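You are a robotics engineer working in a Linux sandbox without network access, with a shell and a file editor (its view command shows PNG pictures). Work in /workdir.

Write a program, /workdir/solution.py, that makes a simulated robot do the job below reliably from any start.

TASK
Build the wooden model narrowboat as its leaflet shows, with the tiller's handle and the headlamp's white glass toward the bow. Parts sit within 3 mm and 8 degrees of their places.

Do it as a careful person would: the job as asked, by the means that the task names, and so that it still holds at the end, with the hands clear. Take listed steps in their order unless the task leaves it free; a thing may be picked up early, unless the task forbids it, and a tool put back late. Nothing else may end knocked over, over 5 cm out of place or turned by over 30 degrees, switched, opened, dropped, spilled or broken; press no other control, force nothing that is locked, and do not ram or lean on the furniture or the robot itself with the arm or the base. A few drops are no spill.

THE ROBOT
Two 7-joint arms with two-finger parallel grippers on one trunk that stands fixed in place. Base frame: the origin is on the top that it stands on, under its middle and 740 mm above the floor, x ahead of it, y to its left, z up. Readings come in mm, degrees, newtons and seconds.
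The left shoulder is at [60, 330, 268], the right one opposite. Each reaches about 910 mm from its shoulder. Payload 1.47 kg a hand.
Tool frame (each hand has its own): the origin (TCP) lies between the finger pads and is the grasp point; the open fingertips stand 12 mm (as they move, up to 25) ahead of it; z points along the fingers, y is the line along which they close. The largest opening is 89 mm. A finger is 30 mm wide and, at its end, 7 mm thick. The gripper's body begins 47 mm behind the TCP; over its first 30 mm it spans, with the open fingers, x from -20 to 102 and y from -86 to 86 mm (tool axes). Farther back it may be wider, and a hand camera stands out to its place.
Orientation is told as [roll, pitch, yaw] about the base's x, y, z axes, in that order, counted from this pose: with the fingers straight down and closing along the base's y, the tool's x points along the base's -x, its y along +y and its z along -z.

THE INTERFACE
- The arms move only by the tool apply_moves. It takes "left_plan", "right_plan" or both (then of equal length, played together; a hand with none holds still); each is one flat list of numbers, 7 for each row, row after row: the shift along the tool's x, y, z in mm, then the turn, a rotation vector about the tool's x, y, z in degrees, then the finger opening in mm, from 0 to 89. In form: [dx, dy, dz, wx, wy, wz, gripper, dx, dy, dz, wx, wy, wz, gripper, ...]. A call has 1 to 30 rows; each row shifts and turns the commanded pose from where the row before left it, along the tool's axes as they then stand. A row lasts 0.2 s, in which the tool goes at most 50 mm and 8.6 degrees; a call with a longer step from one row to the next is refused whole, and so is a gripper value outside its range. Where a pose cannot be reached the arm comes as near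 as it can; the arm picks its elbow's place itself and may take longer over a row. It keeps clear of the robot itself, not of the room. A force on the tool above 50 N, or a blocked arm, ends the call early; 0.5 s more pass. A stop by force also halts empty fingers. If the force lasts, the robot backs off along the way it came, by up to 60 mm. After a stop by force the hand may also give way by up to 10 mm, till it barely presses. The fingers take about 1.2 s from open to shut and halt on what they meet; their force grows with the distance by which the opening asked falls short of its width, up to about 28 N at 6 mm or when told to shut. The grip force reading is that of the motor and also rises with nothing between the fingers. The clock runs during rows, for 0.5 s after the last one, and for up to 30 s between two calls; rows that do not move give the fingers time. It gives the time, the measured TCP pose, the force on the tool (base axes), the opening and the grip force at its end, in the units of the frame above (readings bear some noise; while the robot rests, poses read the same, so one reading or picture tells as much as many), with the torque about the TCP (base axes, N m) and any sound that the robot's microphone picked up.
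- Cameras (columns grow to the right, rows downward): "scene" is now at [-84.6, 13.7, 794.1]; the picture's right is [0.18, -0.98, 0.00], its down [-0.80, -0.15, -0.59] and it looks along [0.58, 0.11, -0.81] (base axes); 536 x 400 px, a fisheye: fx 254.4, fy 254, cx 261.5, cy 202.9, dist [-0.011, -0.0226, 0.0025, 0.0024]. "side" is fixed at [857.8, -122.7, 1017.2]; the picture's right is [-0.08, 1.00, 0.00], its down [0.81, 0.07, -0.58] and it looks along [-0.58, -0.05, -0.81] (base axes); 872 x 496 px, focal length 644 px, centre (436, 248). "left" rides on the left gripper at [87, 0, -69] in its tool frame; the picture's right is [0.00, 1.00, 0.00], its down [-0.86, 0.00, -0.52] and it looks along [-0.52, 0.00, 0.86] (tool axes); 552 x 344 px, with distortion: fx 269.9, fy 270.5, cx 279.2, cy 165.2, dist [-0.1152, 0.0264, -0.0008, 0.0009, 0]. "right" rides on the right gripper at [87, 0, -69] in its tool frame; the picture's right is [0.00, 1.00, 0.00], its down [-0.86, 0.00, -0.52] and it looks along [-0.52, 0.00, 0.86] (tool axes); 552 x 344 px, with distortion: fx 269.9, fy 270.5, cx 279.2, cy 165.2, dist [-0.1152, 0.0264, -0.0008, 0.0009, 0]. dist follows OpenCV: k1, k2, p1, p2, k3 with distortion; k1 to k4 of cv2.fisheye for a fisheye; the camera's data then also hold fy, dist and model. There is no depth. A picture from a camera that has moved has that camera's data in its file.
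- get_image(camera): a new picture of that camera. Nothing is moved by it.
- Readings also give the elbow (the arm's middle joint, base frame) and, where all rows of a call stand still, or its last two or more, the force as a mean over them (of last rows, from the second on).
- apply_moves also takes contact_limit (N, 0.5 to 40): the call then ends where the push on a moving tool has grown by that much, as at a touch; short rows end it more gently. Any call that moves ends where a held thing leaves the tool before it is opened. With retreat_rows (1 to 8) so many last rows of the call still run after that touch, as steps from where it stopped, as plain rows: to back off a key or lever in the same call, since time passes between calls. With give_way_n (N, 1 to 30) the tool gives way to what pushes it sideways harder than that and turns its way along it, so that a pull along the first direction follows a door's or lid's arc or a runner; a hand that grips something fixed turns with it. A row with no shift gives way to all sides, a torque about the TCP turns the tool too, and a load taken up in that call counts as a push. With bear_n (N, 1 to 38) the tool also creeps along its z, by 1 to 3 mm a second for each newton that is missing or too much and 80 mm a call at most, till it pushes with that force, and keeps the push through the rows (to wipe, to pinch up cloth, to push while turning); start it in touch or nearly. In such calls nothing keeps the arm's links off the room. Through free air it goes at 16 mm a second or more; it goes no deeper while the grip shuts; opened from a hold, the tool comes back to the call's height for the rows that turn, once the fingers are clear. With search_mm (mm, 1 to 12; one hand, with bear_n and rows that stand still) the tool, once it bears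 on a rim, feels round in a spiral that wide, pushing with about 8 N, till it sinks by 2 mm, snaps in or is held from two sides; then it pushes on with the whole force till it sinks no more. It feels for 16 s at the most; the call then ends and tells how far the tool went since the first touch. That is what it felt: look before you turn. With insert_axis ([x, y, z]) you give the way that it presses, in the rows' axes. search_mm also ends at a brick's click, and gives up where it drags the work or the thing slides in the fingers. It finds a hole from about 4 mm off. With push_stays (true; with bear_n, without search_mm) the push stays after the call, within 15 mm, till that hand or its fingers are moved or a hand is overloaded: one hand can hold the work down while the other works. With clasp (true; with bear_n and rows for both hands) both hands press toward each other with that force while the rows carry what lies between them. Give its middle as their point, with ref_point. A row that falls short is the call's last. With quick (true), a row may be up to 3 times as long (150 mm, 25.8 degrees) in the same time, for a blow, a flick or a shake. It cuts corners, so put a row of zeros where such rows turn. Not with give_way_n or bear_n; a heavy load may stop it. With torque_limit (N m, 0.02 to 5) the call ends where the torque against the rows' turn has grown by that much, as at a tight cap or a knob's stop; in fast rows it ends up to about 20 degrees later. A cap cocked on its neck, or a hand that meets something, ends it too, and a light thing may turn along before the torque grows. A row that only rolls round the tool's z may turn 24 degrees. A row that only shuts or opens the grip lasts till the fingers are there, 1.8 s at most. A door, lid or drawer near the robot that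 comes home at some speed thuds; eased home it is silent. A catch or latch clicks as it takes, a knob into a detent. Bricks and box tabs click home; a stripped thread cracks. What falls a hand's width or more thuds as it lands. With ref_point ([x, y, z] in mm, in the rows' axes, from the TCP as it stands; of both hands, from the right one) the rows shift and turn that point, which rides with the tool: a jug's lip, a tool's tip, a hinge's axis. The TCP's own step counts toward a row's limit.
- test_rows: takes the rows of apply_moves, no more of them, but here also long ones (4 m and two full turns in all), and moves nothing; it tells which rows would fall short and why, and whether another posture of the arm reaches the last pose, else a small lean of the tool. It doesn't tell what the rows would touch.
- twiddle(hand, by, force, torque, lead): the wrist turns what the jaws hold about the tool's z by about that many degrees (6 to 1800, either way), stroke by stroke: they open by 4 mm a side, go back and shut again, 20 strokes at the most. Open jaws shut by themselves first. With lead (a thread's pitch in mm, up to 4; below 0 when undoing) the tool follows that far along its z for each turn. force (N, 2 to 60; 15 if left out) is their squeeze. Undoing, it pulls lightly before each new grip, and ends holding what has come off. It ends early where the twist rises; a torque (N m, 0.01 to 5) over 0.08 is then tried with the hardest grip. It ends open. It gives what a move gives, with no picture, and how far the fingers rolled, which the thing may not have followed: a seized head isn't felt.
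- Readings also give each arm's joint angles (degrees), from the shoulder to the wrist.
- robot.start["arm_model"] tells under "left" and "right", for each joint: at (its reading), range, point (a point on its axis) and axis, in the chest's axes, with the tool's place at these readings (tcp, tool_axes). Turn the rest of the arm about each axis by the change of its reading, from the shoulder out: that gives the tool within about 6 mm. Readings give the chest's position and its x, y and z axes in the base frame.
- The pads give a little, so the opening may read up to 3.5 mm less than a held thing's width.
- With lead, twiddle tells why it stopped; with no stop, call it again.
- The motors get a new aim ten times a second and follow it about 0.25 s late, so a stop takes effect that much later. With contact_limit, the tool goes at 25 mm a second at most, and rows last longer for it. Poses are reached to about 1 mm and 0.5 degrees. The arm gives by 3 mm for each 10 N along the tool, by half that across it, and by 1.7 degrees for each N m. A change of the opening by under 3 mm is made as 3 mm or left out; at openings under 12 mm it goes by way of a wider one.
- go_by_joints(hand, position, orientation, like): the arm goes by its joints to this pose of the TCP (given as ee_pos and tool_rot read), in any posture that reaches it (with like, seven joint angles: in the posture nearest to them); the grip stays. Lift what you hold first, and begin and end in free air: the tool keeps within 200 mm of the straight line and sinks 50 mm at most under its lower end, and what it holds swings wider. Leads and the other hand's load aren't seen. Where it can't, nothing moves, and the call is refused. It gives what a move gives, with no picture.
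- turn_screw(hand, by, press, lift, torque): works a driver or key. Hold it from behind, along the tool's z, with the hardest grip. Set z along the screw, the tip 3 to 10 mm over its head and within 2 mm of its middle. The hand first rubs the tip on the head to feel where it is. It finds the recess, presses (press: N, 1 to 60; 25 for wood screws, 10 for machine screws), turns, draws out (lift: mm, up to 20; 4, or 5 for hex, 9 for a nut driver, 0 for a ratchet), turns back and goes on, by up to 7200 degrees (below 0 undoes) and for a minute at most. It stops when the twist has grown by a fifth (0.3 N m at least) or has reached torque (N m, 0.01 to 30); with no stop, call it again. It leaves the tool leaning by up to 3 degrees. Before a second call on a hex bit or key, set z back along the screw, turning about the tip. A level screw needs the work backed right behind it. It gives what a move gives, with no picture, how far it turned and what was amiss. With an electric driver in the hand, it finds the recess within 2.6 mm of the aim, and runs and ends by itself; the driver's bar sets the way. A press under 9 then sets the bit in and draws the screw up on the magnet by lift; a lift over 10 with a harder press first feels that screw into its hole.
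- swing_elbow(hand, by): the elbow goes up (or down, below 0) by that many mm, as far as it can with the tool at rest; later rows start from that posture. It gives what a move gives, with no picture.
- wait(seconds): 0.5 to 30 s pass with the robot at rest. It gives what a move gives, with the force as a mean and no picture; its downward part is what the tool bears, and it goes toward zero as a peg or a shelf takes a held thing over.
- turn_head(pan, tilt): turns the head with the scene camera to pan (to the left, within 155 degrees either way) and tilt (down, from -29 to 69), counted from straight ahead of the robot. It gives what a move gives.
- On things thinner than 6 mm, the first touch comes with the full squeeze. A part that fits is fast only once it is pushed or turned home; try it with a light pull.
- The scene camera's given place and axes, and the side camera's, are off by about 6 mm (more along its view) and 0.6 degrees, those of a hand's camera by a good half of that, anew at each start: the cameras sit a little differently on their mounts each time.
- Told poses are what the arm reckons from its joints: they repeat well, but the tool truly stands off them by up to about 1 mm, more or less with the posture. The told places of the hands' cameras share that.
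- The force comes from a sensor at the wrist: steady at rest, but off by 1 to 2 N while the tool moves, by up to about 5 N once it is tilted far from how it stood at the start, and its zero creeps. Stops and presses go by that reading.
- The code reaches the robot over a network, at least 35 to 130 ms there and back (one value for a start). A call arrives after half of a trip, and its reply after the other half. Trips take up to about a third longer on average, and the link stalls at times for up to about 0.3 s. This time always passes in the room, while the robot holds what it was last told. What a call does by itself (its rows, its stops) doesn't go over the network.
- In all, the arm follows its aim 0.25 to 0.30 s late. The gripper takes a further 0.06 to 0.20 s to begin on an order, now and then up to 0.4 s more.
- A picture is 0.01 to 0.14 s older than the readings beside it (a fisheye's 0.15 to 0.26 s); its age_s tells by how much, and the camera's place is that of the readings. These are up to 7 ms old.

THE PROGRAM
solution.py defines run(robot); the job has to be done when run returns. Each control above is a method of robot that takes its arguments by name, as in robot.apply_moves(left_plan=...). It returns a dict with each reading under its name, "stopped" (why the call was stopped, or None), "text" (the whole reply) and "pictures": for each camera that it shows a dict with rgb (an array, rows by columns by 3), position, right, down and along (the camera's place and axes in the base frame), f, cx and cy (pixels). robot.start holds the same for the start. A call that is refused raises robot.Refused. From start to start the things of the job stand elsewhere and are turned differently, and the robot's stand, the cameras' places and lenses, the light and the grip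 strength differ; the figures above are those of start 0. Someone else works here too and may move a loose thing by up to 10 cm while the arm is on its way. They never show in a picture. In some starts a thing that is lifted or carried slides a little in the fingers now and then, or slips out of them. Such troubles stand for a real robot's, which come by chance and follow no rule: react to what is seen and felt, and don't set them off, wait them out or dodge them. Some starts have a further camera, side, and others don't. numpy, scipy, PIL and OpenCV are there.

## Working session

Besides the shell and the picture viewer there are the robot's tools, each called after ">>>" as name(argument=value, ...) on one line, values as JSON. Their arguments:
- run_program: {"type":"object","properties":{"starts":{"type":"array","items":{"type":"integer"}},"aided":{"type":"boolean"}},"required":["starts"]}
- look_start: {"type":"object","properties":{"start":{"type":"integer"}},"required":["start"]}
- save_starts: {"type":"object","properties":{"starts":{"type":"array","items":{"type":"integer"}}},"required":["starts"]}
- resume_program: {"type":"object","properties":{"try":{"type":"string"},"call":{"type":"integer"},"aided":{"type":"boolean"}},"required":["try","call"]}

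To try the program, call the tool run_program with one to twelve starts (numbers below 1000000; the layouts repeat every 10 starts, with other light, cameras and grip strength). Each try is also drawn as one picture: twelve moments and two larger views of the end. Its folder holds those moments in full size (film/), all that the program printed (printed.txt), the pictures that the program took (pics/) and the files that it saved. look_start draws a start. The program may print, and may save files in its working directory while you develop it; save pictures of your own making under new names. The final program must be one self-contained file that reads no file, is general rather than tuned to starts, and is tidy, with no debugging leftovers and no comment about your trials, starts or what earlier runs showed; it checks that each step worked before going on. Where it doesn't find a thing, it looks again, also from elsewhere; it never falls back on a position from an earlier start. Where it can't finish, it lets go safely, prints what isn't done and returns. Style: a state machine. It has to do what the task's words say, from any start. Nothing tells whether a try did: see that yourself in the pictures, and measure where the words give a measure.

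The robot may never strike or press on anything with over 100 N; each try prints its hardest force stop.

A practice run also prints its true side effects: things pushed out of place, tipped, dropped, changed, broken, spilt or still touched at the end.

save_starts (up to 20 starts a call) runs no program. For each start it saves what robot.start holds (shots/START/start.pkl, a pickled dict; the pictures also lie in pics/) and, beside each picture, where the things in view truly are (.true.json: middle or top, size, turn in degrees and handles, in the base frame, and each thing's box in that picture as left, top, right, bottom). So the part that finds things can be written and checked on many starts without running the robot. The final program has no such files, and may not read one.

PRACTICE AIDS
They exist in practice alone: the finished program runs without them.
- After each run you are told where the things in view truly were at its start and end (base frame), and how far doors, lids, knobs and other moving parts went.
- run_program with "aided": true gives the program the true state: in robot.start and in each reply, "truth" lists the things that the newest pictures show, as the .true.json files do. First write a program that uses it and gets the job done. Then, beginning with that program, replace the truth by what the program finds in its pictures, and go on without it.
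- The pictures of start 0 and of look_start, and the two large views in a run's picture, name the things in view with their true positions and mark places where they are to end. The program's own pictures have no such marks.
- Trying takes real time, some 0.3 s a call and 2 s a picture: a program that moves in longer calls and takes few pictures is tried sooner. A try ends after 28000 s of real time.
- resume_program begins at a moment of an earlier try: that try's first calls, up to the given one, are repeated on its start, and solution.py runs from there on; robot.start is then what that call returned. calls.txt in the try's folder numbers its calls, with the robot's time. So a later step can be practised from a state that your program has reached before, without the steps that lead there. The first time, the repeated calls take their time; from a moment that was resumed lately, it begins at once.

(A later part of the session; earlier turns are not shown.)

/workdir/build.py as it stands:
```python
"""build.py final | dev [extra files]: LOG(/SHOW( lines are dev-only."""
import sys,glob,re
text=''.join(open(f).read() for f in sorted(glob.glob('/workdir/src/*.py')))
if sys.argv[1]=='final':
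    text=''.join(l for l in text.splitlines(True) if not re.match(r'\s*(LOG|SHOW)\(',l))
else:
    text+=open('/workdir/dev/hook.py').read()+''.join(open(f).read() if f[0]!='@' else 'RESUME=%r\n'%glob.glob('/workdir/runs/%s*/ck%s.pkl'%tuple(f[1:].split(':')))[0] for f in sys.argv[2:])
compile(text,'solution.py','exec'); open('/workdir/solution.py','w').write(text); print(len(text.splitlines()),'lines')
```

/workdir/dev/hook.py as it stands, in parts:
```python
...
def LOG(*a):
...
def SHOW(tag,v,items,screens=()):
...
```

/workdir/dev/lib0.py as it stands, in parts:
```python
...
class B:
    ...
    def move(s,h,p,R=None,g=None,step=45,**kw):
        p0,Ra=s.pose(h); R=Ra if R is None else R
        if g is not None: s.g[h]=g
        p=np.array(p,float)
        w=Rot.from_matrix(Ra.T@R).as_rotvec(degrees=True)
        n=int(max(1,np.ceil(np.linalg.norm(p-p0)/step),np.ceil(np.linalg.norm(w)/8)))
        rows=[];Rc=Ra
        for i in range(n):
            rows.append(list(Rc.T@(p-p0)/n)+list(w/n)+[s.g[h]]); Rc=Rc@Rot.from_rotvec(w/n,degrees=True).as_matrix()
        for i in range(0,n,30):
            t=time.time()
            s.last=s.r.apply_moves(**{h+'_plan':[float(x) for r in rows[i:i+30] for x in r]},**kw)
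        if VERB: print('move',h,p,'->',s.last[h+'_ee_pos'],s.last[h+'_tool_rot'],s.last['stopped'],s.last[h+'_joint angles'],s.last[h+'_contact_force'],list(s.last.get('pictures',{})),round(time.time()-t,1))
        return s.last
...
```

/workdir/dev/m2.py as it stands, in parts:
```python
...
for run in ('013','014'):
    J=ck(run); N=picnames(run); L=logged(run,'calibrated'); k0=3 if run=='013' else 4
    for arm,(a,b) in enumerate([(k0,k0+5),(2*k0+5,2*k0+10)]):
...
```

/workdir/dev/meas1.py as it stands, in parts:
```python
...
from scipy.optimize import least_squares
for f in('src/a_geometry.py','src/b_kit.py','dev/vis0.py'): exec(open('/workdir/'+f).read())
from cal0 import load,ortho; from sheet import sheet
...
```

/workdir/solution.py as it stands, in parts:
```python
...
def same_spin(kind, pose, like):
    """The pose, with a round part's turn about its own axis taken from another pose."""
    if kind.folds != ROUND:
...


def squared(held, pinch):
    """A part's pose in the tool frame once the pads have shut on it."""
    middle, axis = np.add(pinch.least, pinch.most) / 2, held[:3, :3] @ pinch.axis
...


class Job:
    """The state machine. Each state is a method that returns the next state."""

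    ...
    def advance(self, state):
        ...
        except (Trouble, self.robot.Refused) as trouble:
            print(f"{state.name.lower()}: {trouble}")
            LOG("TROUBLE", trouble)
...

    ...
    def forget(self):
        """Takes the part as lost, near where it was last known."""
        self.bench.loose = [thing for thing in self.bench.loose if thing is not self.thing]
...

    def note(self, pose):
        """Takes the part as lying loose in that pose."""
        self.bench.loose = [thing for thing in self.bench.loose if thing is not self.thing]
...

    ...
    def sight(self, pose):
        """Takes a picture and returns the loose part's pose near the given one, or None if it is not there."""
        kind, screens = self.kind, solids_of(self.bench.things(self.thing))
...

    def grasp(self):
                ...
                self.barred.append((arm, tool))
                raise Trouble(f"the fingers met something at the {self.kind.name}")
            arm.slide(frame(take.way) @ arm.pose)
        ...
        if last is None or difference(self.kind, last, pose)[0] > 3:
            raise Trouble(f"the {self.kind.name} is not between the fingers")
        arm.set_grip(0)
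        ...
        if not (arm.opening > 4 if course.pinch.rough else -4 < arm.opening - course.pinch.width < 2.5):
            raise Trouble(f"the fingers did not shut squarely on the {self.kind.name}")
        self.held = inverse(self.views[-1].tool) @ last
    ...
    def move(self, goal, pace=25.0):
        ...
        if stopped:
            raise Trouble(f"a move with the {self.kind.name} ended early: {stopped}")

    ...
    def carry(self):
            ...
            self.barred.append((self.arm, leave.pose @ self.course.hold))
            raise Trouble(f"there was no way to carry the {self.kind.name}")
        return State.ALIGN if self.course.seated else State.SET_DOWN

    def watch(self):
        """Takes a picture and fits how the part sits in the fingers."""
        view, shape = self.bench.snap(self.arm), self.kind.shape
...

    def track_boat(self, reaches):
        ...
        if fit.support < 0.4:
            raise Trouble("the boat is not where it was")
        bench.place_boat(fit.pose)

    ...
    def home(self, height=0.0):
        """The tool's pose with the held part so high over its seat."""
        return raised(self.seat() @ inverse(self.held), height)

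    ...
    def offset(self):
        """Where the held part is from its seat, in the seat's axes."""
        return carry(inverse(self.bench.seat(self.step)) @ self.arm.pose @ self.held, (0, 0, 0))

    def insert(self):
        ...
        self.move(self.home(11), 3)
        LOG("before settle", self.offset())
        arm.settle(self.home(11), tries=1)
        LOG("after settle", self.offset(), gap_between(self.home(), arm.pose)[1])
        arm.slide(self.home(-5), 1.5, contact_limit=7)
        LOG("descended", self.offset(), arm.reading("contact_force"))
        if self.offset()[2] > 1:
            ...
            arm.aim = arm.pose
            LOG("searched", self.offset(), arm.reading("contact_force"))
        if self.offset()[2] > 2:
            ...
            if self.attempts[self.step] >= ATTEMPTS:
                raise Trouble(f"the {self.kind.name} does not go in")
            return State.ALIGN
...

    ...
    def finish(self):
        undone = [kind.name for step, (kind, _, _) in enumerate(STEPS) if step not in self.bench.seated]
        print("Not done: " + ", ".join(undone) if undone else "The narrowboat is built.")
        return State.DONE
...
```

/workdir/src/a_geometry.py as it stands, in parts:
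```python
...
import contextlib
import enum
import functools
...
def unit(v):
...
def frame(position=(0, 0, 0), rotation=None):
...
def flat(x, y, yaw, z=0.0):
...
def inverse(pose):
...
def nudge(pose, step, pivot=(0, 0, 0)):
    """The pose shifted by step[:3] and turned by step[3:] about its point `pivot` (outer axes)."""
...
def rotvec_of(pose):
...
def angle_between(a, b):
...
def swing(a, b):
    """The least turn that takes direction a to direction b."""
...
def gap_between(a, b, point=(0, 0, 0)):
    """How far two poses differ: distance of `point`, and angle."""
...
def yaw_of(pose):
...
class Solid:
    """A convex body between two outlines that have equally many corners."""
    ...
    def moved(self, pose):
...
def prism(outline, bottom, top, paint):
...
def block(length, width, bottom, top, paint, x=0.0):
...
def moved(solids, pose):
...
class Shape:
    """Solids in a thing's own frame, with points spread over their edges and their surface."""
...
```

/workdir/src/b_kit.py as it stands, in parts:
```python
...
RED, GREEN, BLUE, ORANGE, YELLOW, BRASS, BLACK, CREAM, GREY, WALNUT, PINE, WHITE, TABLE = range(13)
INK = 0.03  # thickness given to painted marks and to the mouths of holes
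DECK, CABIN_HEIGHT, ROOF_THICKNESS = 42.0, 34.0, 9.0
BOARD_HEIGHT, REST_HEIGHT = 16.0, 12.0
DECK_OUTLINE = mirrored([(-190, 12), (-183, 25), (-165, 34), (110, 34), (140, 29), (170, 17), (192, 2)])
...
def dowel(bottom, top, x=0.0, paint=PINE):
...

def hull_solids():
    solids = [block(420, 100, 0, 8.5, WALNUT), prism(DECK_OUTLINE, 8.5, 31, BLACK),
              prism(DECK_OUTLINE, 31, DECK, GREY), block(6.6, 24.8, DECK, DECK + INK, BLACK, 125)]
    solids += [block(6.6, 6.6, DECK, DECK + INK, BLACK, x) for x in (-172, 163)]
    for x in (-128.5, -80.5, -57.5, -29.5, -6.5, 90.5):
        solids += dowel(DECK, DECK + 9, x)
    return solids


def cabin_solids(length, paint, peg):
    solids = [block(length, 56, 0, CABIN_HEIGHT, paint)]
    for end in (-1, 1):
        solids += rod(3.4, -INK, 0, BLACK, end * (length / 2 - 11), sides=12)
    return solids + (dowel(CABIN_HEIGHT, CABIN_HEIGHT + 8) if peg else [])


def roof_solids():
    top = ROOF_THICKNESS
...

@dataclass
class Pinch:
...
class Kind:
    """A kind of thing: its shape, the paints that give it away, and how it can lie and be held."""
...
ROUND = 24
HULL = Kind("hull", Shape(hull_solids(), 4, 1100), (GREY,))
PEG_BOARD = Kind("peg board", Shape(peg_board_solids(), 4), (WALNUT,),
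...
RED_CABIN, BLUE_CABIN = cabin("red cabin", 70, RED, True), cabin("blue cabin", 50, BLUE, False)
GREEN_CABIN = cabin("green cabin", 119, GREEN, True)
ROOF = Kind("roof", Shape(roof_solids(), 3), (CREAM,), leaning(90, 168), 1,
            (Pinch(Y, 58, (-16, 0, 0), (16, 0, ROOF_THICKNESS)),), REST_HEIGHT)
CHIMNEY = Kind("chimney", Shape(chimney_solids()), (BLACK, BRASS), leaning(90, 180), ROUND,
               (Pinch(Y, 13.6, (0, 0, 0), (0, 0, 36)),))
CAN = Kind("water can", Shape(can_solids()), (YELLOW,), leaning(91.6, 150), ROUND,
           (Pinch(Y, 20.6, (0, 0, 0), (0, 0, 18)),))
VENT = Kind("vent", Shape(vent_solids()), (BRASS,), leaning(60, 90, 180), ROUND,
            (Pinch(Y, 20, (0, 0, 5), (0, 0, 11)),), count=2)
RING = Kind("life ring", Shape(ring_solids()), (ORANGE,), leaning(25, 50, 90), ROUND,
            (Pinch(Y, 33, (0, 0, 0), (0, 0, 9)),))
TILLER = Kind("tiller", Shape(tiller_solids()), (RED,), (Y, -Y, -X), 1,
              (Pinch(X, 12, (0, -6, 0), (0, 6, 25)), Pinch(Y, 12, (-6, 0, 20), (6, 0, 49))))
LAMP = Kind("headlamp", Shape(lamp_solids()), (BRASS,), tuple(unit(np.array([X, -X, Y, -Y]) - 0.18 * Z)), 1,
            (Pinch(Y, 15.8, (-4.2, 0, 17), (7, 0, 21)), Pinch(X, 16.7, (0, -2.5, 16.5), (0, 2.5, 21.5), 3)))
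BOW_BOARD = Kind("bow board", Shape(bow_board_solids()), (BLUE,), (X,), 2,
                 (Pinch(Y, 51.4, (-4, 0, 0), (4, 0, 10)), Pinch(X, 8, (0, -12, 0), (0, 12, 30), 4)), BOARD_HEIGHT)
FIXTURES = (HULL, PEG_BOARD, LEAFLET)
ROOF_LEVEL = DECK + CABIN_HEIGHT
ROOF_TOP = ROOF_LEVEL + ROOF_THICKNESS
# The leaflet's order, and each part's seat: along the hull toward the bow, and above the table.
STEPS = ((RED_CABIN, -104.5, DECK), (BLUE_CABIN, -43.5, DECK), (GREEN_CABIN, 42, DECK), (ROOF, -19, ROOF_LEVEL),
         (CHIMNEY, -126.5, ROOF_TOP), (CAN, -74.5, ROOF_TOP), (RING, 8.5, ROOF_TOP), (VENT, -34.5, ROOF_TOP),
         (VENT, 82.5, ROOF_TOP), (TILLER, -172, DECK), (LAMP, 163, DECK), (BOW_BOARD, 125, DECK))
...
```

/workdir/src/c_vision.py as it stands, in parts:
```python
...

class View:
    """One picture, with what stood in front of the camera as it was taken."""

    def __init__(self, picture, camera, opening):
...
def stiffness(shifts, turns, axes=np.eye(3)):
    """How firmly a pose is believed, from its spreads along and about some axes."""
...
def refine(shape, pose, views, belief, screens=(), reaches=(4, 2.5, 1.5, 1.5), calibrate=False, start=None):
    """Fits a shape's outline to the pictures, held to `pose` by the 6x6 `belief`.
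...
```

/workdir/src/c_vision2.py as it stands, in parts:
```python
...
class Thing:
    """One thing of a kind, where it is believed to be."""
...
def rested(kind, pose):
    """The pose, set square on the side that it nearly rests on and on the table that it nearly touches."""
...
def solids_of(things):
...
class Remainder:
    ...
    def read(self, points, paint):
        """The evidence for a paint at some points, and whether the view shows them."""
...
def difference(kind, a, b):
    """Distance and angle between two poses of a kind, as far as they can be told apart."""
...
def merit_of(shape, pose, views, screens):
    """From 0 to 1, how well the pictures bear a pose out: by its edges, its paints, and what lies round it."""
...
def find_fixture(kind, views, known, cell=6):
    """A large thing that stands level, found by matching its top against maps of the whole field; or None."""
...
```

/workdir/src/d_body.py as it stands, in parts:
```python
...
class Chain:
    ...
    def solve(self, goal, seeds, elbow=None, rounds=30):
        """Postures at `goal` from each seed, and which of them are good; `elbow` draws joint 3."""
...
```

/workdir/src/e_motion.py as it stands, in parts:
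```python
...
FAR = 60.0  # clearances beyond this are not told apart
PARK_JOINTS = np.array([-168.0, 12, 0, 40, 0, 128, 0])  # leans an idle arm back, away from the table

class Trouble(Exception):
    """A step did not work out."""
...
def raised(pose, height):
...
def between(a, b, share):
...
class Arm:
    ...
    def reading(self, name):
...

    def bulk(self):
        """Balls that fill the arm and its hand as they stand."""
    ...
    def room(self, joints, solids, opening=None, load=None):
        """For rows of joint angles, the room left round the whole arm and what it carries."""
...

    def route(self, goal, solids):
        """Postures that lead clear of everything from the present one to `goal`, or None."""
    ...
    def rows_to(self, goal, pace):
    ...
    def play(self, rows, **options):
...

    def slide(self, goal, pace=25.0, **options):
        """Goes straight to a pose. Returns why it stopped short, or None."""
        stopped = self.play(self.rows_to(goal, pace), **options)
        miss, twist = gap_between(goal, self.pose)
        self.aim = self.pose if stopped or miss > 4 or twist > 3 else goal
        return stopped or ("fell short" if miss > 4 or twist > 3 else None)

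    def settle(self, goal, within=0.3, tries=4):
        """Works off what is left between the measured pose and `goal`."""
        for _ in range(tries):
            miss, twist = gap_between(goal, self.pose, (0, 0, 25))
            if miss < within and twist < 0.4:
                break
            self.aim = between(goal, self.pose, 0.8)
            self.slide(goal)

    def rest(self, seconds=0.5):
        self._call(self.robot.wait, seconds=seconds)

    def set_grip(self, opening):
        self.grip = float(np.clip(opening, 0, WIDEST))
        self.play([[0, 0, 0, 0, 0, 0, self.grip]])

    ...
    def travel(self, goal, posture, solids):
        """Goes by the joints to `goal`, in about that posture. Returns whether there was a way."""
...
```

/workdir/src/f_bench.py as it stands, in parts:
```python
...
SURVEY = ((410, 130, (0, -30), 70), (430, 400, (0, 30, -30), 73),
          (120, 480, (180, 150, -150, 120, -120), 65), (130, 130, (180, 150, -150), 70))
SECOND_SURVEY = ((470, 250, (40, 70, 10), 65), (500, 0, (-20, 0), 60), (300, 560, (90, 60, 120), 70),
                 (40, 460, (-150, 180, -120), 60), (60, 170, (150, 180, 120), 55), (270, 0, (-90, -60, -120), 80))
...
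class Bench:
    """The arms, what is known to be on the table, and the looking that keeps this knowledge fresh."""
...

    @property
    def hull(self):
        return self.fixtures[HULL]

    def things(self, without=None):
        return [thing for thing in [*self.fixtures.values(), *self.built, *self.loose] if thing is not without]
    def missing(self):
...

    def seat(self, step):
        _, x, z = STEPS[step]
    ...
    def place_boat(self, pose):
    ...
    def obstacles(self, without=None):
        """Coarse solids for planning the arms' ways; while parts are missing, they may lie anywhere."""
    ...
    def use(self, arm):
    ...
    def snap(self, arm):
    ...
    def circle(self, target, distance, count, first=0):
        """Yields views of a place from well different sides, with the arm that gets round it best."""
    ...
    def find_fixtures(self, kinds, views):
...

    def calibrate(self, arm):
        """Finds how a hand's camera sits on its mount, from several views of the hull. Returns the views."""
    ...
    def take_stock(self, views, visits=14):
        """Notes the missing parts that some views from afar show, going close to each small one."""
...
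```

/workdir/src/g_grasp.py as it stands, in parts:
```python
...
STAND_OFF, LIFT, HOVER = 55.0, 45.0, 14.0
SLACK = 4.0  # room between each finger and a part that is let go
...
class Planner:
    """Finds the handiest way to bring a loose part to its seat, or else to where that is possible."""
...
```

View /workdir/v/a.png

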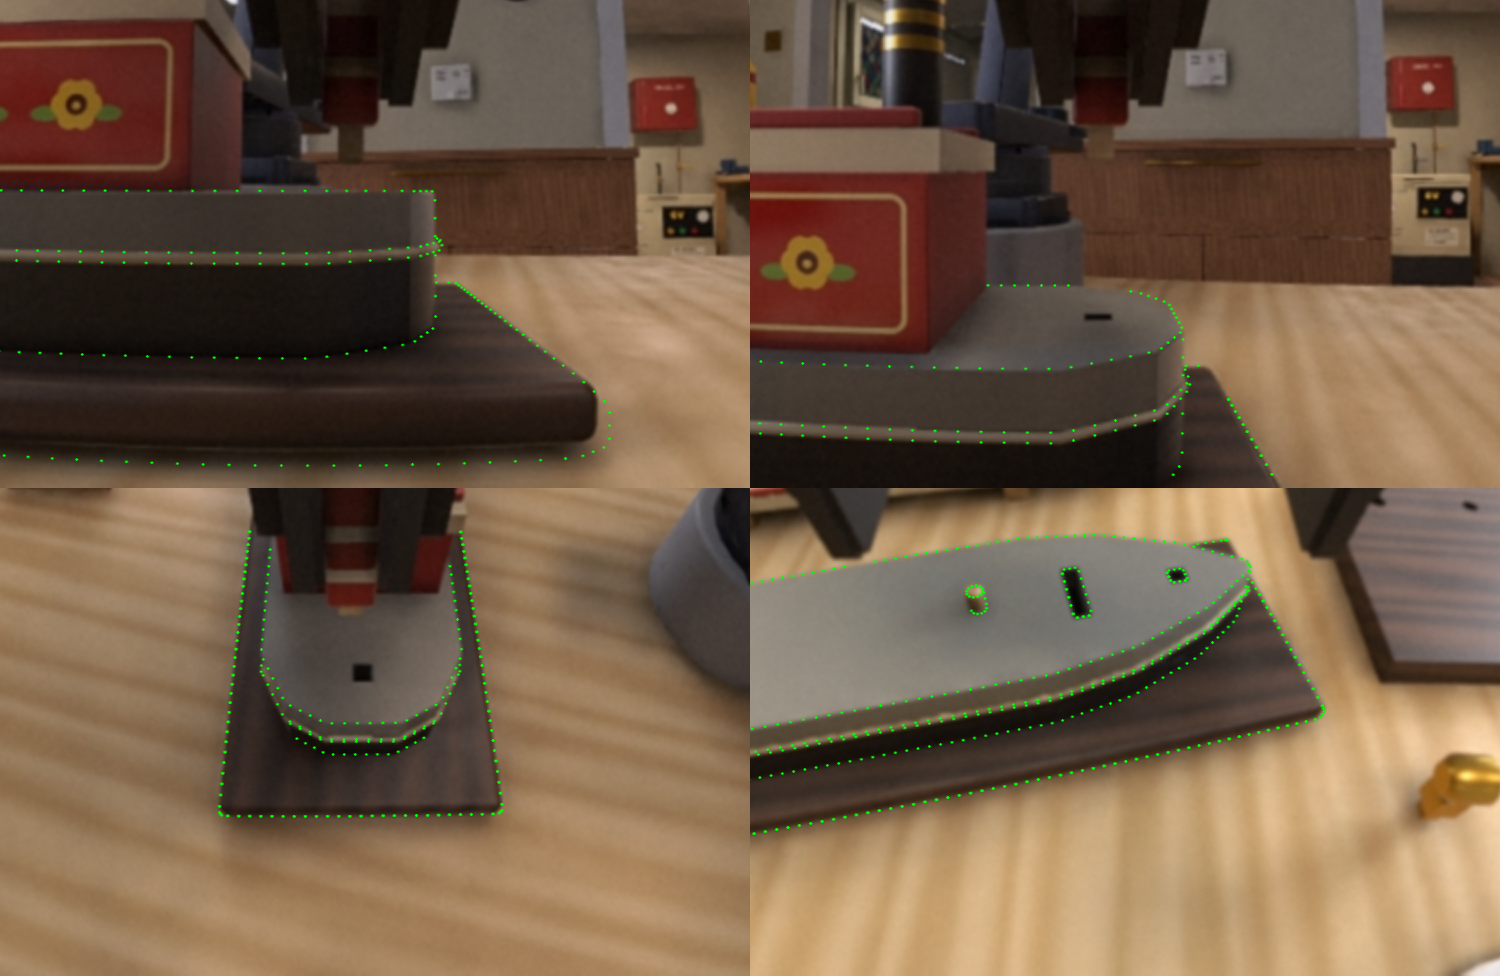

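```bash
cd /workdir && python - <<'EOF'
s=open('src/b_kit.py').read()
a=s.index("def hull_solids():"); b=s.index("def cabin_solids")
s=s[:a]+'''def hull_solids():
    strake = np.add(DECK_OUTLINE, np.sign(DECK_OUTLINE))
    solids = [prism(DECK_OUTLINE, 12.4, 30, BLACK), prism(strake, 29.4, 31.3, CREAM),
              prism(DECK_OUTLINE, 30, DECK, GREY), block(6.4, 24.6, DECK, DECK + INK, BLACK, 125)]
    solids += [block(6.4, 6.4, DECK, DECK + INK, BLACK, x) for x in (-172, 163)]
    for x in (-129, -81, -58, -30, -7, 90):
        solids += dowel(DECK, DECK + 8.5, x)
    return solids


def plinth_solids():
    layers = [block(420 - 2 * inset, 100 - 2 * inset, z, z + 1, WALNUT).low
              for inset, z in ((2.6, 0), (0, 2.6), (0, 9.8), (2.6, 12.4))]
    return [Solid(low, high, WALNUT) for low, high in zip(layers, layers[1:])]


'''+s[b:]
s=s.replace('Shape(hull_solids(), 4, 1100)','Shape(plinth_solids() + hull_solids(), 4, 2400)')
a=s.index("STEPS = ("); 
s=s[:a]+'''STEPS = ((RED_CABIN, -105, DECK), (BLUE_CABIN, -44, DECK), (GREEN_CABIN, 41.5, DECK), (ROOF, -19.5, ROOF_LEVEL),
         (CHIMNEY, -127, ROOF_TOP), (CAN, -75, ROOF_TOP), (RING, 8, ROOF_TOP), (VENT, -35, ROOF_TOP),
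         (VENT, 82, ROOF_TOP), (TILLER, -172, DECK), (LAMP, 163, DECK), (BOW_BOARD, 125, DECK))
PARTS = tuple(dict.fromkeys(kind for kind, _, _ in STEPS))


def seated_solids(steps):
    """The solids of some steps' parts, in the hull's frame."""
    return [solid for kind, x, z in (STEPS[step] for step in steps)
            for solid in moved(kind.shape.solids, frame((x, 0, z)))]
'''
open('src/b_kit.py','w').write(s)

s=open('src/e_motion.py').read()
a=s.index("    def slide(self, goal"); b=s.index("    def rest(self")
s=s[:a]+'''    def slide(self, goal, pace=25.0, **options):
        """Goes straight to a pose. Returns why it stopped short, or None."""
        stopped = self.play(self.rows_to(goal, pace), **options)
        miss, twist = gap_between(goal, self.pose)
        self.aim = self.pose if stopped or miss > 2 or twist > 2 else goal
        return stopped or ("fell short" if miss > 7 or twist > 4 else None)

    def settle(self, goal):
        """Works off most of what is left between the measured pose and `goal`."""
        miss, twist = gap_between(goal, self.pose, (0, 0, 25))
        if miss > 0.5 or twist > 0.4:
            self.aim = between(goal, self.pose, 0.7)
            self.slide(goal)

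    def relax(self, free):
        """Takes back a push that is left over; `free` is what the force reads with no push."""
        axes, push = self.pose[:3, :3], self.force - free
        self.aim = frame(-axes @ (push @ axes * GIVE)) @ self.pose
        if np.linalg.norm(push) > 3:
            self.slide(self.pose)

'''+s[b:]
s=s.replace('''    def bulk(self):''','''    @property
    def force(self):
        return self.reading("contact_force")

    def bulk(self):''')
s=s.replace('''PARK_JOINTS =''','''GIVE = np.array([0.15, 0.15, 0.3])  # how far a newton pushes the tool along its axes
PARK_JOINTS =''')
s=s.replace('''    def route(self, goal, solids):''','''    def can_slide(self, goal, solids):
        """Whether the straight way to a pose is within reach and clear."""
        poses = np.array([between(self.pose, goal, share) for share in (0.33, 0.66, 1)])
        joints, good = self.chain.solve(poses, np.tile(self.joints, (3, 1)), rounds=8)
        return good.all() and self.room(joints, solids).min() > min(12, self.room(self.joints, solids)[0] - 1)

    def route(self, goal, solids):''')
open('src/e_motion.py','w').write(s)

s=open('src/f_bench.py').read()
s=s.replace('''    def seat(self, step):''','''    def seat(self, step):''')
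s=s.replace('''    def calibrate(self, arm):''','''    def track_boat(self, views, level, screens=(), reaches=(7, 4.5, 3, 2, 1.5, 1.5)):
        """Fits the boat to some views, by the pieces that carry the seats on that level."""
        steps = [step for step in self.seated if not STEPS[step][0].small and (
            level < ROOF_TOP or STEPS[step][0] is ROOF)]
        guide = Shape(seated_solids(steps) + hull_solids() * (level < ROOF_TOP), 3, 10)
        screens = [*screens, *solids_of(thing for thing in self.built if thing.kind.small)]
        pose = self.hull.pose
        fit = refine(guide, flat(*pose[:2, 3], yaw_of(pose)), views,
                     stiffness((2, 2, 0.7), (0.2, 0.2, 0.6)), screens, reaches, start=pose)
        LOG("boat", fit.support, fit.points, fit.pose)
        SHOW("boat", views[-1], [(guide, fit.pose)], screens)
        if fit.support > 0.45:
            self.place_boat(fit.pose)
        return fit.support > 0.45

    def find_boat(self, views):
        """Finds the boat anew, with what is built on it."""
        boat = Kind("boat", Shape(HULL.shape.solids + seated_solids(self.seated), 4, 3000), ())
        thing = find_fixture(boat, views, [thing for thing in self.fixtures.values() if thing.kind is not HULL])
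        if thing:
            self.place_boat(thing.pose)
        return bool(thing)

    def calibrate(self, arm):''')
open('src/f_bench.py','w').write(s)

s=open('src/c_vision.py').read()
s=s.replace('''class View:
    """One picture, with what stood in front of the camera as it was taken."""
''','''class View:
    """One picture, with what stood in front of the camera as it was taken."""
''')
open('src/c_vision.py','w').write(s)
EOF
cat > src/h_job.py <<'EOF'


# ---------------------------------------------------------------- the job

ATTEMPTS = 8  # for each step
INSERTIONS = 3  # for each time that a part is taken


class State(enum.Enum):
    (SURVEY, CHOOSE, SEARCH, PLAN, APPROACH, GRASP, CARRY, ALIGN, INSERT, SET_DOWN, RELEASE, CHECK, RECOVER,
     REVIEW, FINISH, DONE) = range(16)


def same_spin(kind, pose, like):
    """The pose, with a round part's turn about its own axis taken from another pose."""
    if kind.folds != ROUND:
        return pose
    return frame(pose[:3, 3], (swing(like[:3, 2], pose[:3, 2]) @ like)[:3, :3])


def squared(held, pinch):
    """A part's pose in the tool frame once the pads have shut on it."""
    middle, axis = np.add(pinch.least, pinch.most) / 2, held[:3, :3] @ pinch.axis
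    return nudge(held, np.r_[-Y * carry(held, middle), rotvec_of(swing(axis, Y * np.sign(axis[1])))], middle)


def fit_held(kind, view, held, pinch):
    """A held part's pose in the tool frame, and whether it has slid from `held`; None if it is not seen."""
    shape, believed, axes = kind.shape, view.tool @ held, view.tool[:3, :3]
    sight = unit(carry(believed, shape.centre) - view.pose[:3, 3])
    belief = stiffness((1.5, 1, 1.5), (0.5, 0.8, 0.5), axes) + block_diag(np.outer(sight, sight) / 0.08 ** 2, 0 * axes)
    pose = refine(shape, believed, [view], belief, (), (3, 2, 1.5, 1.5)).pose
    merit = merit_of(shape, pose, [view], ())
    LOG("held", merit, carry(inverse(view.tool) @ pose, shape.centre) - carry(held, shape.centre), rotvec_of(inverse(view.tool) @ pose @ inverse(held)))
    SHOW("held", view, [(shape, pose)])
    return same_spin(kind, inverse(view.tool) @ pose, held), False


class Job:
    """The state machine. Each state is a method that returns the next state."""

    def __init__(self, robot):
        self.robot, self.bench = robot, Bench(robot)
        self.step = self.thing = self.course = None
        self.taken = self.held = None  # the held part's pose in the tool frame: since it last slid, and as last seen
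        self.lost_at, self.boat_lost = None, False
        self.views, self.barred = [], []
        self.attempts = collections.Counter()
        self.searches = self.insertions = self.setbacks = self.reviews = 0

    @property
    def kind(self):
        return STEPS[self.step][0]

    @property
    def arm(self):
        return self.bench.active

    def run(self, state=State.SURVEY):
        while state is not State.DONE:
            state = self.advance(state)

    def advance(self, state):
        try:
            return getattr(self, state.name.lower())()
        except (Trouble, self.robot.Refused) as trouble:
            print(f"{state.name.lower()}: {trouble}")
            LOG("TROUBLE", trouble)
            return State.FINISH if state in (State.SURVEY, State.RECOVER, State.REVIEW) else State.RECOVER

    # -- finding

    def survey(self):
        bench, views = self.bench, []
        for arm in bench.arms:
            x, y, z = arm.pose[:3, 3]
            arm.slide(frame((min(x, 360), y, max(z, 330)), arm.pose[:3, :3]))
        for arm in bench.arms:
            views += bench.survey(arm, SURVEY)
            bench.find_fixtures([HULL], views)
            bench.calibrate(arm)
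            LOG("calibrated", arm.hand, bench.cameras[arm].offset, bench.hull.pose)
        bench.find_fixtures(FIXTURES, views)
        bench.take_stock(views)
        for thing in bench.loose:
            if thing.kind is ROOF:
                rest = flat(*thing.pose[:2, 3], yaw_of(thing.pose))
                bench.holders = moved([block(170, 62, 0, REST_HEIGHT, PINE)], rest)
        LOG("stock", len(bench.things()), "missing", bench.missing())
        return State.CHOOSE

    def open_steps(self):
        """The steps that are left and whose seat is there."""
        seated = self.bench.seated
        return [step for step, (_, _, level) in enumerate(STEPS) if step not in seated and self.attempts[step] < ATTEMPTS
                and all(earlier in seated for earlier in range(step) if STEPS[earlier][2] < level)]

    def choose(self):
        if not self.open_steps():
            return State.REVIEW
        self.step = self.open_steps()[0]
        if self.boat_lost or self.bench.missing():
            return State.SEARCH
        self.attempts[self.step] += 1
        things = [thing for thing in self.bench.loose if thing.kind is self.kind]
        if not things:
            return State.CHOOSE
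        self.thing = self.thing if self.thing in things else things[0]
        return State.CHOOSE if self.accept() else State.PLAN

    def search(self):
        bench = self.bench
        if self.lost_at is not None and not self.boat_lost:
            spot, self.lost_at = self.lost_at * [1, 1, 0], None
            bench.take_stock(list(bench.circle(spot, 300, 2)))
        else:
            self.searches += 1
            places = (SURVEY, SECOND_SURVEY)[self.searches % 2]
            views = [view for arm in (self.arm, self.arm.mate) for view in bench.survey(arm, places)]
            bench.find_fixtures(FIXTURES, views)
            self.boat_lost = self.boat_lost and not bench.find_boat(views)
            bench.take_stock(views)
        LOG("stock", bench.loose, "missing", bench.missing())
        if self.searches >= 4:
            if self.boat_lost:
                return State.FINISH
            print("Not found: " + ", ".join(kind.name for kind in bench.missing()))
            bench.elsewhere += bench.missing()
        if not (self.boat_lost or bench.missing()):
            self.searches = 0
        return State.CHOOSE

    def forget(self):
        """Takes the part as lost, near where it was last known."""
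        self.bench.loose = [thing for thing in self.bench.loose if thing is not self.thing]
        self.lost_at = self.thing.centre

    def note(self, pose):
        """Takes the part as lying loose in that pose."""
        self.bench.loose = [thing for thing in self.bench.loose if thing is not self.thing]
        self.thing = Thing(self.kind, pose)
        self.bench.loose.append(self.thing)

    def accept(self):
        """Takes the step as done if its part is in its seat."""
        apart, askew = difference(self.kind, self.thing.pose, self.bench.seat(self.step))
        if apart > 2.8 or askew > 7:
            return False
        self.bench.loose.remove(self.thing)
        self.bench.seated.add(self.step)
        self.bench.place_boat(self.bench.hull.pose)
        self.barred = []
        return True

    # -- taking

    def plan(self):
        seats = [self.bench.seat(self.step) @ spin for spin in self.kind.turns]
        self.course = Planner(self.bench, self.thing, seats, self.barred).plan()
        if self.course is None:
            LOG("no plan", self.thing)
            self.barred = []
            self.forget()
            return State.CHOOSE
        LOG("plan", self.thing, self.course.arm.hand, self.course.cost, "seated" if self.course.seated else "detour", self.course.pinch.width, angle_between((self.course.take.pose @ self.course.hold)[:3, 2], -Z), angle_between((self.course.leave.pose @ self.course.hold)[:3, 2], -Z))
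        return State.APPROACH

    def approach(self):
        take, arm = self.course.take, self.course.arm
        self.bench.use(arm)
        arm.set_grip(take.opening)
        tool = take.pose @ self.course.hold
        if arm.travel(frame(take.way * STAND_OFF) @ tool, take.posture, self.bench.obstacles()):
            return State.GRASP
        self.barred.append((arm, tool))
        return State.CHOOSE

    def sight(self, pose):
        """Takes a picture and returns the loose part's pose near the given one, or None if it is not there."""
        kind, screens = self.kind, solids_of(self.bench.things(self.thing))
        self.views.append(self.bench.snap(self.arm))
        belief = stiffness((4, 4, 0.6), (1.5, 1.5, 6) if kind.small else (0.4, 0.4, 3))
        fit = refine(kind.shape, self.course.take.pose, self.views, belief, screens,
                     (7, 4.5, 3, 2, 1.5, 1.5)[2 * (len(self.views) > 1):], start=pose)
        merit = merit_of(kind.shape, fit.pose, self.views[-1:], screens)
        LOG("sight", merit, fit.support, fit.points, fit.pose, difference(kind, fit.pose, pose))
        SHOW("sight", self.views[-1], [(kind.shape, fit.pose)], screens)
        return same_spin(kind, fit.pose, pose) if merit > (0.3 if len(self.views) == 1 else 0.18) else None

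    def grasp(self):
        arm, course, take = self.arm, self.course, self.course.take
        self.views = []
        pose = self.sight(take.pose)
        if pose is None:
            self.forget()
            return State.CHOOSE
        apart, askew = difference(self.kind, pose, take.pose)
        if apart > 6 or askew > 12:
            self.note(pose)
            return State.CHOOSE
        tool = frame(carry(pose, course.hold[:3, 3]), (rested(self.kind, pose) @ course.hold)[:3, :3])
        self.move(frame(take.way * 35) @ tool)
        if arm.slide(tool, 5, contact_limit=5):
            LOG("touched", gap_between(arm.pose, tool))
            if gap_between(arm.pose, tool)[0] > 3.5:
                self.barred.append((arm, tool))
                raise Trouble(f"the fingers met something at the {self.kind.name}")
            arm.slide(frame(take.way) @ arm.pose)
        last = self.sight(pose)
        if last is None or difference(self.kind, last, pose)[0] > 3:
            raise Trouble(f"the {self.kind.name} is not between the fingers")
        arm.set_grip(0)
        LOG("shut", arm.opening, course.pinch.width, arm.reading("contact_force"))
        if not (arm.opening > 4 if course.pinch.rough else -3.5 < arm.opening - course.pinch.width < 2.5):
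            self.barred.append((arm, tool))
            raise Trouble(f"the fingers did not shut squarely on the {self.kind.name}")
        held = inverse(self.views[-1].tool) @ last
        self.taken = self.held = held if course.pinch.rough else squared(held, course.pinch)
        self.bench.loose.remove(self.thing)
        self.bench.elsewhere.append(self.kind)
        self.insertions = self.setbacks = 0
        arm.load = carry(self.held, self.kind.shape.edge[::4])
        self.move(raised(arm.aim, LIFT), 10)
        return State.CARRY

    def move(self, goal, pace=25.0):
        stopped = self.arm.slide(goal, pace)
        if stopped:
            raise Trouble(f"a move with the {self.kind.name} ended early: {stopped}")

    # -- placing

    def carry(self):
        leave = self.course.leave
        if not self.arm.travel(raised(leave.pose @ self.course.hold, LIFT), leave.posture, self.bench.obstacles()):
            self.barred.append((self.arm, leave.pose @ self.course.hold))
            raise Trouble(f"there was no way to carry the {self.kind.name}")
        return State.ALIGN if self.course.seated else State.SET_DOWN

    def watch(self):
        """Takes a picture and fits how the part sits in the fingers."""
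        view = self.bench.snap(self.arm)
        if self.arm.opening < 4:
            raise Trouble(f"the {self.kind.name} is no longer in the fingers")
        self.held, slid = fit_held(self.kind, view, self.taken, self.course.pinch)
        self.taken = self.held if slid else self.taken
        view.fingers += moved(self.kind.shape.solids, view.tool @ self.held)
        self.views.append(view)

    def track_boat(self):
        if not self.bench.track_boat(self.views, STEPS[self.step][2]):
            self.boat_lost = True
            raise Trouble("the boat is not where it was")

    def home(self, height=0.0):
        """The tool's pose with the held part so high over its seat."""
        part = self.arm.pose @ self.held
        seats = [self.bench.seat(self.step) @ spin for spin in self.kind.turns]
        seat = same_spin(self.kind, min(seats, key=lambda seat: gap_between(seat, part)[1]), part)
        return raised(seat @ inverse(self.held), height)

    def offset(self):
        """Where the held part is from its seat, in the seat's axes."""
        return (inverse(self.bench.seat(self.step)) @ self.arm.pose @ self.held)[:3, 3]

    def align(self):
        self.views, above = [], self.arm.aim
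        for side in () if self.kind.small else (-1, 1):
            asides = (raised(above, 5) @ frame(Y * side * distance) for distance in (65, 45))
            aside = next((pose for pose in asides if self.arm.can_slide(pose, self.bench.obstacles())), None)
            if aside is not None:
                self.move(aside)
                self.watch()
        if not self.views:
            self.watch()
        self.track_boat()
        self.move(self.home(LIFT))
        self.move(self.home(HOVER), 10)
        self.watch()
        self.track_boat()
        return State.INSERT

    def insert(self):
        arm = self.arm
        self.insertions += 1
        self.move(self.home(11), 3)
        LOG("before settle", self.offset())
        arm.settle(self.home(11))
        free = arm.force
        LOG("after settle", self.offset(), gap_between(self.home(), arm.pose)[1])
        arm.slide(self.home(-4), 1.5, contact_limit=6)
        LOG("descended", self.offset(), arm.force - free)
        if self.offset()[2] > 6.5:
            down = (arm.pose[:3, :3].T @ -Z).tolist()
            arm.play([[0, 0, 0, 0, 0, 0, arm.grip]] * 3, bear_n=10, search_mm=4, insert_axis=down)
            LOG("searched", self.offset(), arm.force - free)
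            arm.relax(free)
        if 0.3 < self.offset()[2] <= 6.5:
            arm.slide(raised(arm.aim, -self.offset()[2] - 6), 1.5, contact_limit=14)
            LOG("pushed", self.offset(), arm.force - free)
        if self.offset()[2] < 1.8:
            arm.relax(free)
            return State.RELEASE
        self.move(raised(arm.pose, LIFT - self.offset()[2]), 8)
        if self.insertions >= INSERTIONS:
            raise Trouble(f"the {self.kind.name} does not go in")
        return State.ALIGN

    def set_down(self):
        self.views = []
        self.watch()
        kind, target = self.kind, self.course.leave.pose
        part = self.arm.pose @ self.held
        part = nudge(part, np.r_[0, 0, 0, rotvec_of(swing(part[:3, :3] @ target[2, :3], Z))], kind.shape.centre)
        part[:3, 3] += carry(target, kind.shape.centre) - carry(part, kind.shape.centre)
        tool = part @ inverse(self.held)
        self.move(raised(tool, HOVER))
        self.arm.slide(raised(tool, -4), 2, contact_limit=3.5)
        return State.RELEASE

    def release(self):
        arm, leave = self.arm, self.course.leave
        self.let_go()
        self.move(frame(leave.way * STAND_OFF) @ arm.aim, 8)
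        return State.CHECK

    def let_go(self):
        pose = self.arm.pose @ self.held
        self.arm.set_grip(self.arm.opening + 2 * SLACK)
        self.bench.elsewhere.remove(self.kind)
        self.held, self.arm.load = None, np.zeros((0, 3))
        self.note(pose)

    def check(self):
        bench, kind = self.bench, self.kind
        views = [bench.snap(self.arm)]
        screens = solids_of(bench.things(self.thing))
        fit = refine(kind.shape, self.thing.pose, views, stiffness(1, 3), screens)
        merit = merit_of(kind.shape, fit.pose, views, screens)
        if merit < 0.3:
            LOG("check failed", merit)
            SHOW("check", views[-1], [(kind.shape, fit.pose)], screens)
            self.forget()
            return State.CHOOSE
        self.note(fit.pose)
        if self.course.seated:
            bench.track_boat(views, STEPS[self.step][2], self.thing.solids)
            LOG("check", merit, fit.support, carry(inverse(bench.seat(self.step)), fit.pose[:3, 3]), difference(kind, fit.pose, bench.seat(self.step)))
            self.accept()
        SHOW("check", views[-1], [(kind.shape, fit.pose)], screens)
        return State.CHOOSE

    # -- setbacks and the end

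    def recover(self):
        """Gets the hand free and empty after a setback: a held part goes back to where it was taken."""
        arm = self.arm
        self.setbacks += 1
        if self.held is not None and arm.opening > 4:
            if self.setbacks > 2:
                return State.FINISH
            self.course = dataclasses.replace(self.course, leave=self.course.take, seated=False)
            return State.CARRY
        if self.held is not None:
            self.let_go()
        elif self.course and arm.grip == 0:
            arm.set_grip(max(self.course.take.opening, arm.opening + 2 * SLACK))
        if arm.pose[2, 3] < 150:
            arm.slide(frame(-arm.pose[:3, 2] * STAND_OFF) @ arm.pose, 10)
        if self.thing:
            self.forget()
        return State.CHOOSE

    def review(self):
        return State.FINISH

    def finish(self):
        undone = [kind.name for step, (kind, _, _) in enumerate(STEPS) if step not in self.bench.seated]
        print("Not done: " + ", ".join(undone) if undone else "The narrowboat is built.")
        return State.DONE


def run(robot):
    Job(robot).run()
EOF
sed -i 's/^import enum$/import dataclasses\nimport enum/; /^from dataclasses import/d' src/a_geometry.py; sed -i 's/^@dataclass/@dataclasses.dataclass/' src/*.py
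cat > dev/s1.py <<'EOF'
def STOP(job,state): return time.time()-_T0>2400
EOF
python build.py dev dev/s1.py; cat dev/find1.py | head -40
```

```text
2178 lines
exec(open('/workdir/dev/env.py').read())
cal=pickle.load(open('dev/cal.pkl','rb'))
NAME={'model hull':HULL,'red cabin':RED_CABIN,'blue cabin':BLUE_CABIN,'green cabin':GREEN_CABIN,'cabin roof':ROOF,'model chimney':CHIMNEY,'model water can':CAN,'mushroom vent':VENT,'model life ring':RING,'model tiller':TILLER,'bow board':BOW_BOARD,'model headlamp':LAMP,'model boat leaflet':LEAFLET,'peg board':PEG_BOARD}
_c=explain; LOG=[]
def explain(*a):
    t0=time.time(); t=_c(*a); LOG.append((a[0].name,round(time.time()-t0,1),t and (t.centre.round().astype(int).tolist(),round(float(angle_between(t.pose[:3,2],Z))),round(yaw_of(t.pose)),round(float(t.merit),2)))); return t
def report(found,truth):
    out=[]
    for t in truth:
        k=NAME.get(t['name'])
        if not k: continue
        c=[f for f in found if f.kind is k]
        if not c: out.append(f"MISS {k.name} {t['centre']}"); continue
        f=min(c,key=lambda f:np.linalg.norm(f.centre-t['centre'])); d=np.linalg.norm(f.centre-t['centre']); tilt=angle_between(f.pose[:3,2],Z)
        bad=d>(7 if k is not LEAFLET else 30) or abs(tilt-t['tilt'])>12 or (t['tilt']==0 and k.folds<3 and k not in (LEAFLET,PEG_BOARD) and abs((yaw_of(f.pose)-t['yaw']+180/k.folds)%(360/k.folds)-180/k.folds)>10)
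        out.append(f"{k.name[:6]} {f.merit:.2f}"+(f" BAD(d{d:.0f} t{tilt:.0f}/{t['tilt']} y{yaw_of(f.pose):.0f}/{t['yaw']})" if bad else ''))
    print('  '+', '.join(out))
if __name__=='__main__':
  print([(k.name,round(k.shape.radius),len(k.shape.edge),len(k.shape.skin)) for k in PARTS+FIXTURES])
  for st in map(int,sys.argv[2:]):
    S,C,truth,_=survey(st); V=[s['view'] for s in S if s['tag']=='survey']; t0=time.time(); LOG.clear()
    known=[find_fixture(HULL,V[:4],[])]; print(st,'first hull',[(t.centre.round(),round(yaw_of(t.pose)),round(float(t.merit),2)) for t in known])
    for h in HANDS: C[h].offset=cal[st,h]
    known[0]=sharpen(HULL,known[0].pose,seeing(V,HULL,known[0].pose),[]); known+=[find_fixture(LEAFLET,V,known)]; known+=[find_fixture(PEG_BOARD,V,known)]
    known+=discover([k for k in PARTS if not k.small],V,known)
    print(st,round(time.time()-t0,1)); report(known,[t for t in truth if t['name'] in NAME and not NAME[t['name']].small])
    R=[Remainder(v,known) for v in V]; out=[]
    for k in PARTS:
        if k.small:
            P=[p[3] for p in sightings(k,R)]; T=[np.array(t['centre']) for t in truth if NAME.get(t['name']) is k]
            out.append(f"{k.name[:5]} {[next((i for i,p in enumerate(P) if np.linalg.norm((p-t)[:2])<20),None) for t in T]}/{len(P)}")
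    print('  ',*out)
    if sys.argv[1]=='v':
        for l in LOG: print('    ',*l)
        sheet([draw(v,[(t.kind.shape,t.pose) for t in known],1,False) for v in V],'v/a.png',3,1)
```

>>> run_program(starts=[31,32])

```text
start 31: the program ran to its end; ended at 2588 s after 1586 calls; force stops 0; side effects: model cratch is still touched; picture: runs/016_start31/film.png
truly, at the start (base frame, mm): model hull middle [205.0, 80.0, 26.0], turned -90.0 degrees; red cabin middle [408.0, 454.0, 21.0], turned -66.0 degrees; blue cabin middle [282.0, 543.0, 17.0], turned -70.0 degrees; green cabin middle [229.0, 377.0, 21.0], turned -15.0 degrees; cabin roof middle [322.0, 109.0, 21.0], turned 87.0 degrees; model chimney middle [97.0, -151.0, 7.0], turned 116.0 degrees; model water can middle [322.0, -56.0, 10.0], turned -78.0 degrees; mushroom vent middle [372.0, -215.0, 12.0], turned -169.0 degrees; mushroom vent middle [58.0, -229.0, 12.0], turned -53.0 degrees; model life ring middle [330.0, -410.0, 5.0], turned 158.0 degrees; model tiller middle [367.0, -281.0, 6.0], turned 168.0 degrees; bow board middle [207.0, -379.0, 32.0], turned -92.0 degrees; model headlamp middle [110.0, -41.0, 18.0], turned 164.0 degrees; black relay middle [570.0, -220.0, 26.0], turned 0.0 degrees; model boat leaflet middle [489.0, 127.0, 133.0], turned -92.0 degrees; grey relay middle [570.0, -310.0, 26.0], turned 0.0 degrees
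truly, at the end (base frame, mm): model hull middle [205.0, 80.0, 26.0], turned -90.0 degrees; red cabin middle [205.0, 185.0, 63.0], turned -90.0 degrees; blue cabin middle [205.0, 124.0, 59.0], turned 90.0 degrees; green cabin middle [205.0, 39.0, 63.0], turned -90.0 degrees; cabin roof middle [205.0, 100.0, 85.0], turned -90.0 degrees; model chimney middle [204.0, 208.0, 98.0], turned -96.0 degrees; model water can middle [305.0, -56.0, 10.0], turned -76.0 degrees; mushroom vent middle [205.0, 116.0, 88.0], turned -101.0 degrees; mushroom vent middle [205.0, -1.0, 88.0], turned -121.0 degrees; model life ring middle [205.0, 73.0, 89.0], turned 164.0 degrees; model tiller middle [205.0, 241.0, 63.0], turned -90.0 degrees; bow board middle [203.0, -379.0, 32.0], turned -93.0 degrees; model headlamp middle [205.0, -82.0, 51.0], turned -89.0 degrees; peg board middle [243.0, -303.0, 8.0], turned -93.0 degrees; grey relay middle [570.0, -310.0, 26.0], turned 0.0 degrees; black relay middle [570.0, -220.0, 26.0], turned 0.0 degrees
carry: the left arm was stopped on its way: stopped (left hand): the held thing left the tool; the commanded pose is now the measured one
set_down: the red cabin is no longer in the fingers
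carry: there was no way to carry the chimney
align: the boat is not where it was
align: the boat is not where it was
align: the boat is not where it was
align: the boat is not where it was
align: the boat is not where it was
align: the boat is not where it was
align: the boat is not where it was
align: the boat is not where it was
carry: there was no way to carry the vent
carry: there was no way to carry the headlamp
Not done: water can, bow board

start 32: the program ran to its end; ended at 2578 s after 1175 calls; force stops 0; side effects: none; picture: runs/016_start32/film.png
truly, at the start (base frame, mm): model hull middle [264.0, -89.0, 26.0], turned -91.0 degrees; red cabin middle [445.0, 209.0, 21.0], turned -177.0 degrees; blue cabin middle [117.0, -11.0, 17.0], turned -24.0 degrees; green cabin middle [212.0, 222.0, 21.0], turned -92.0 degrees; cabin roof middle [376.0, -31.0, 21.0], turned -86.0 degrees; model chimney middle [104.0, -197.0, 7.0], turned -145.0 degrees; model water can middle [345.0, -296.0, 10.0], turned -167.0 degrees; mushroom vent middle [159.0, -467.0, 12.0], turned -51.0 degrees; mushroom vent middle [174.0, -398.0, 12.0], turned 112.0 degrees; model life ring middle [420.0, -318.0, 5.0], turned -89.0 degrees; model tiller middle [265.0, -587.0, 6.0], turned 173.0 degrees; bow board middle [255.0, -503.0, 32.0], turned -90.0 degrees; model headlamp middle [123.0, -568.0, 18.0], turned 8.0 degrees; model boat leaflet middle [543.0, -50.0, 133.0], turned -91.0 degrees; roof rest middle [376.0, -31.0, 6.0], turned -86.0 degrees; large orange fuse middle [674.0, -315.0, 23.0], turned -90.0 degrees
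truly, at the end (base frame, mm): model hull middle [264.0, -89.0, 26.0], turned -91.0 degrees; red cabin middle [445.0, 209.0, 21.0], turned -177.0 degrees; blue cabin middle [265.0, -45.0, 59.0], turned -91.0 degrees; green cabin middle [264.0, -130.0, 63.0], turned 89.0 degrees; cabin roof middle [376.0, -31.0, 21.0], turned -86.0 degrees; model chimney middle [104.0, -197.0, 7.0], turned -145.0 degrees; model water can middle [345.0, -296.0, 10.0], turned -167.0 degrees; mushroom vent middle [159.0, -467.0, 12.0], turned -51.0 degrees; mushroom vent middle [174.0, -398.0, 12.0], turned 112.0 degrees; model life ring middle [420.0, -318.0, 5.0], turned -89.0 degrees; model tiller middle [264.0, -590.0, 6.0], turned 173.0 degrees; bow board middle [263.0, -214.0, 58.0], turned 89.0 degrees; model headlamp middle [263.0, -251.0, 51.0], turned -90.0 degrees; peg board middle [290.0, -425.0, 8.0], turned -90.0 degrees; roof rest middle [376.0, -31.0, 6.0], turned -86.0 degrees; model boat leaflet middle [543.0, -50.0, 133.0], turned -91.0 degrees
search: the left arm found no way to its resting place
search: the right arm found no way to its resting place
search: the left arm found no way to its resting place
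search: the left arm found no way to its resting place
Not found: water can, life ring
carry: there was no way to carry the tiller
carry: there was no way to carry the tiller
carry: there was no way to carry the tiller
Not done: red cabin, roof, chimney, water can, life ring, vent, vent, tiller
```

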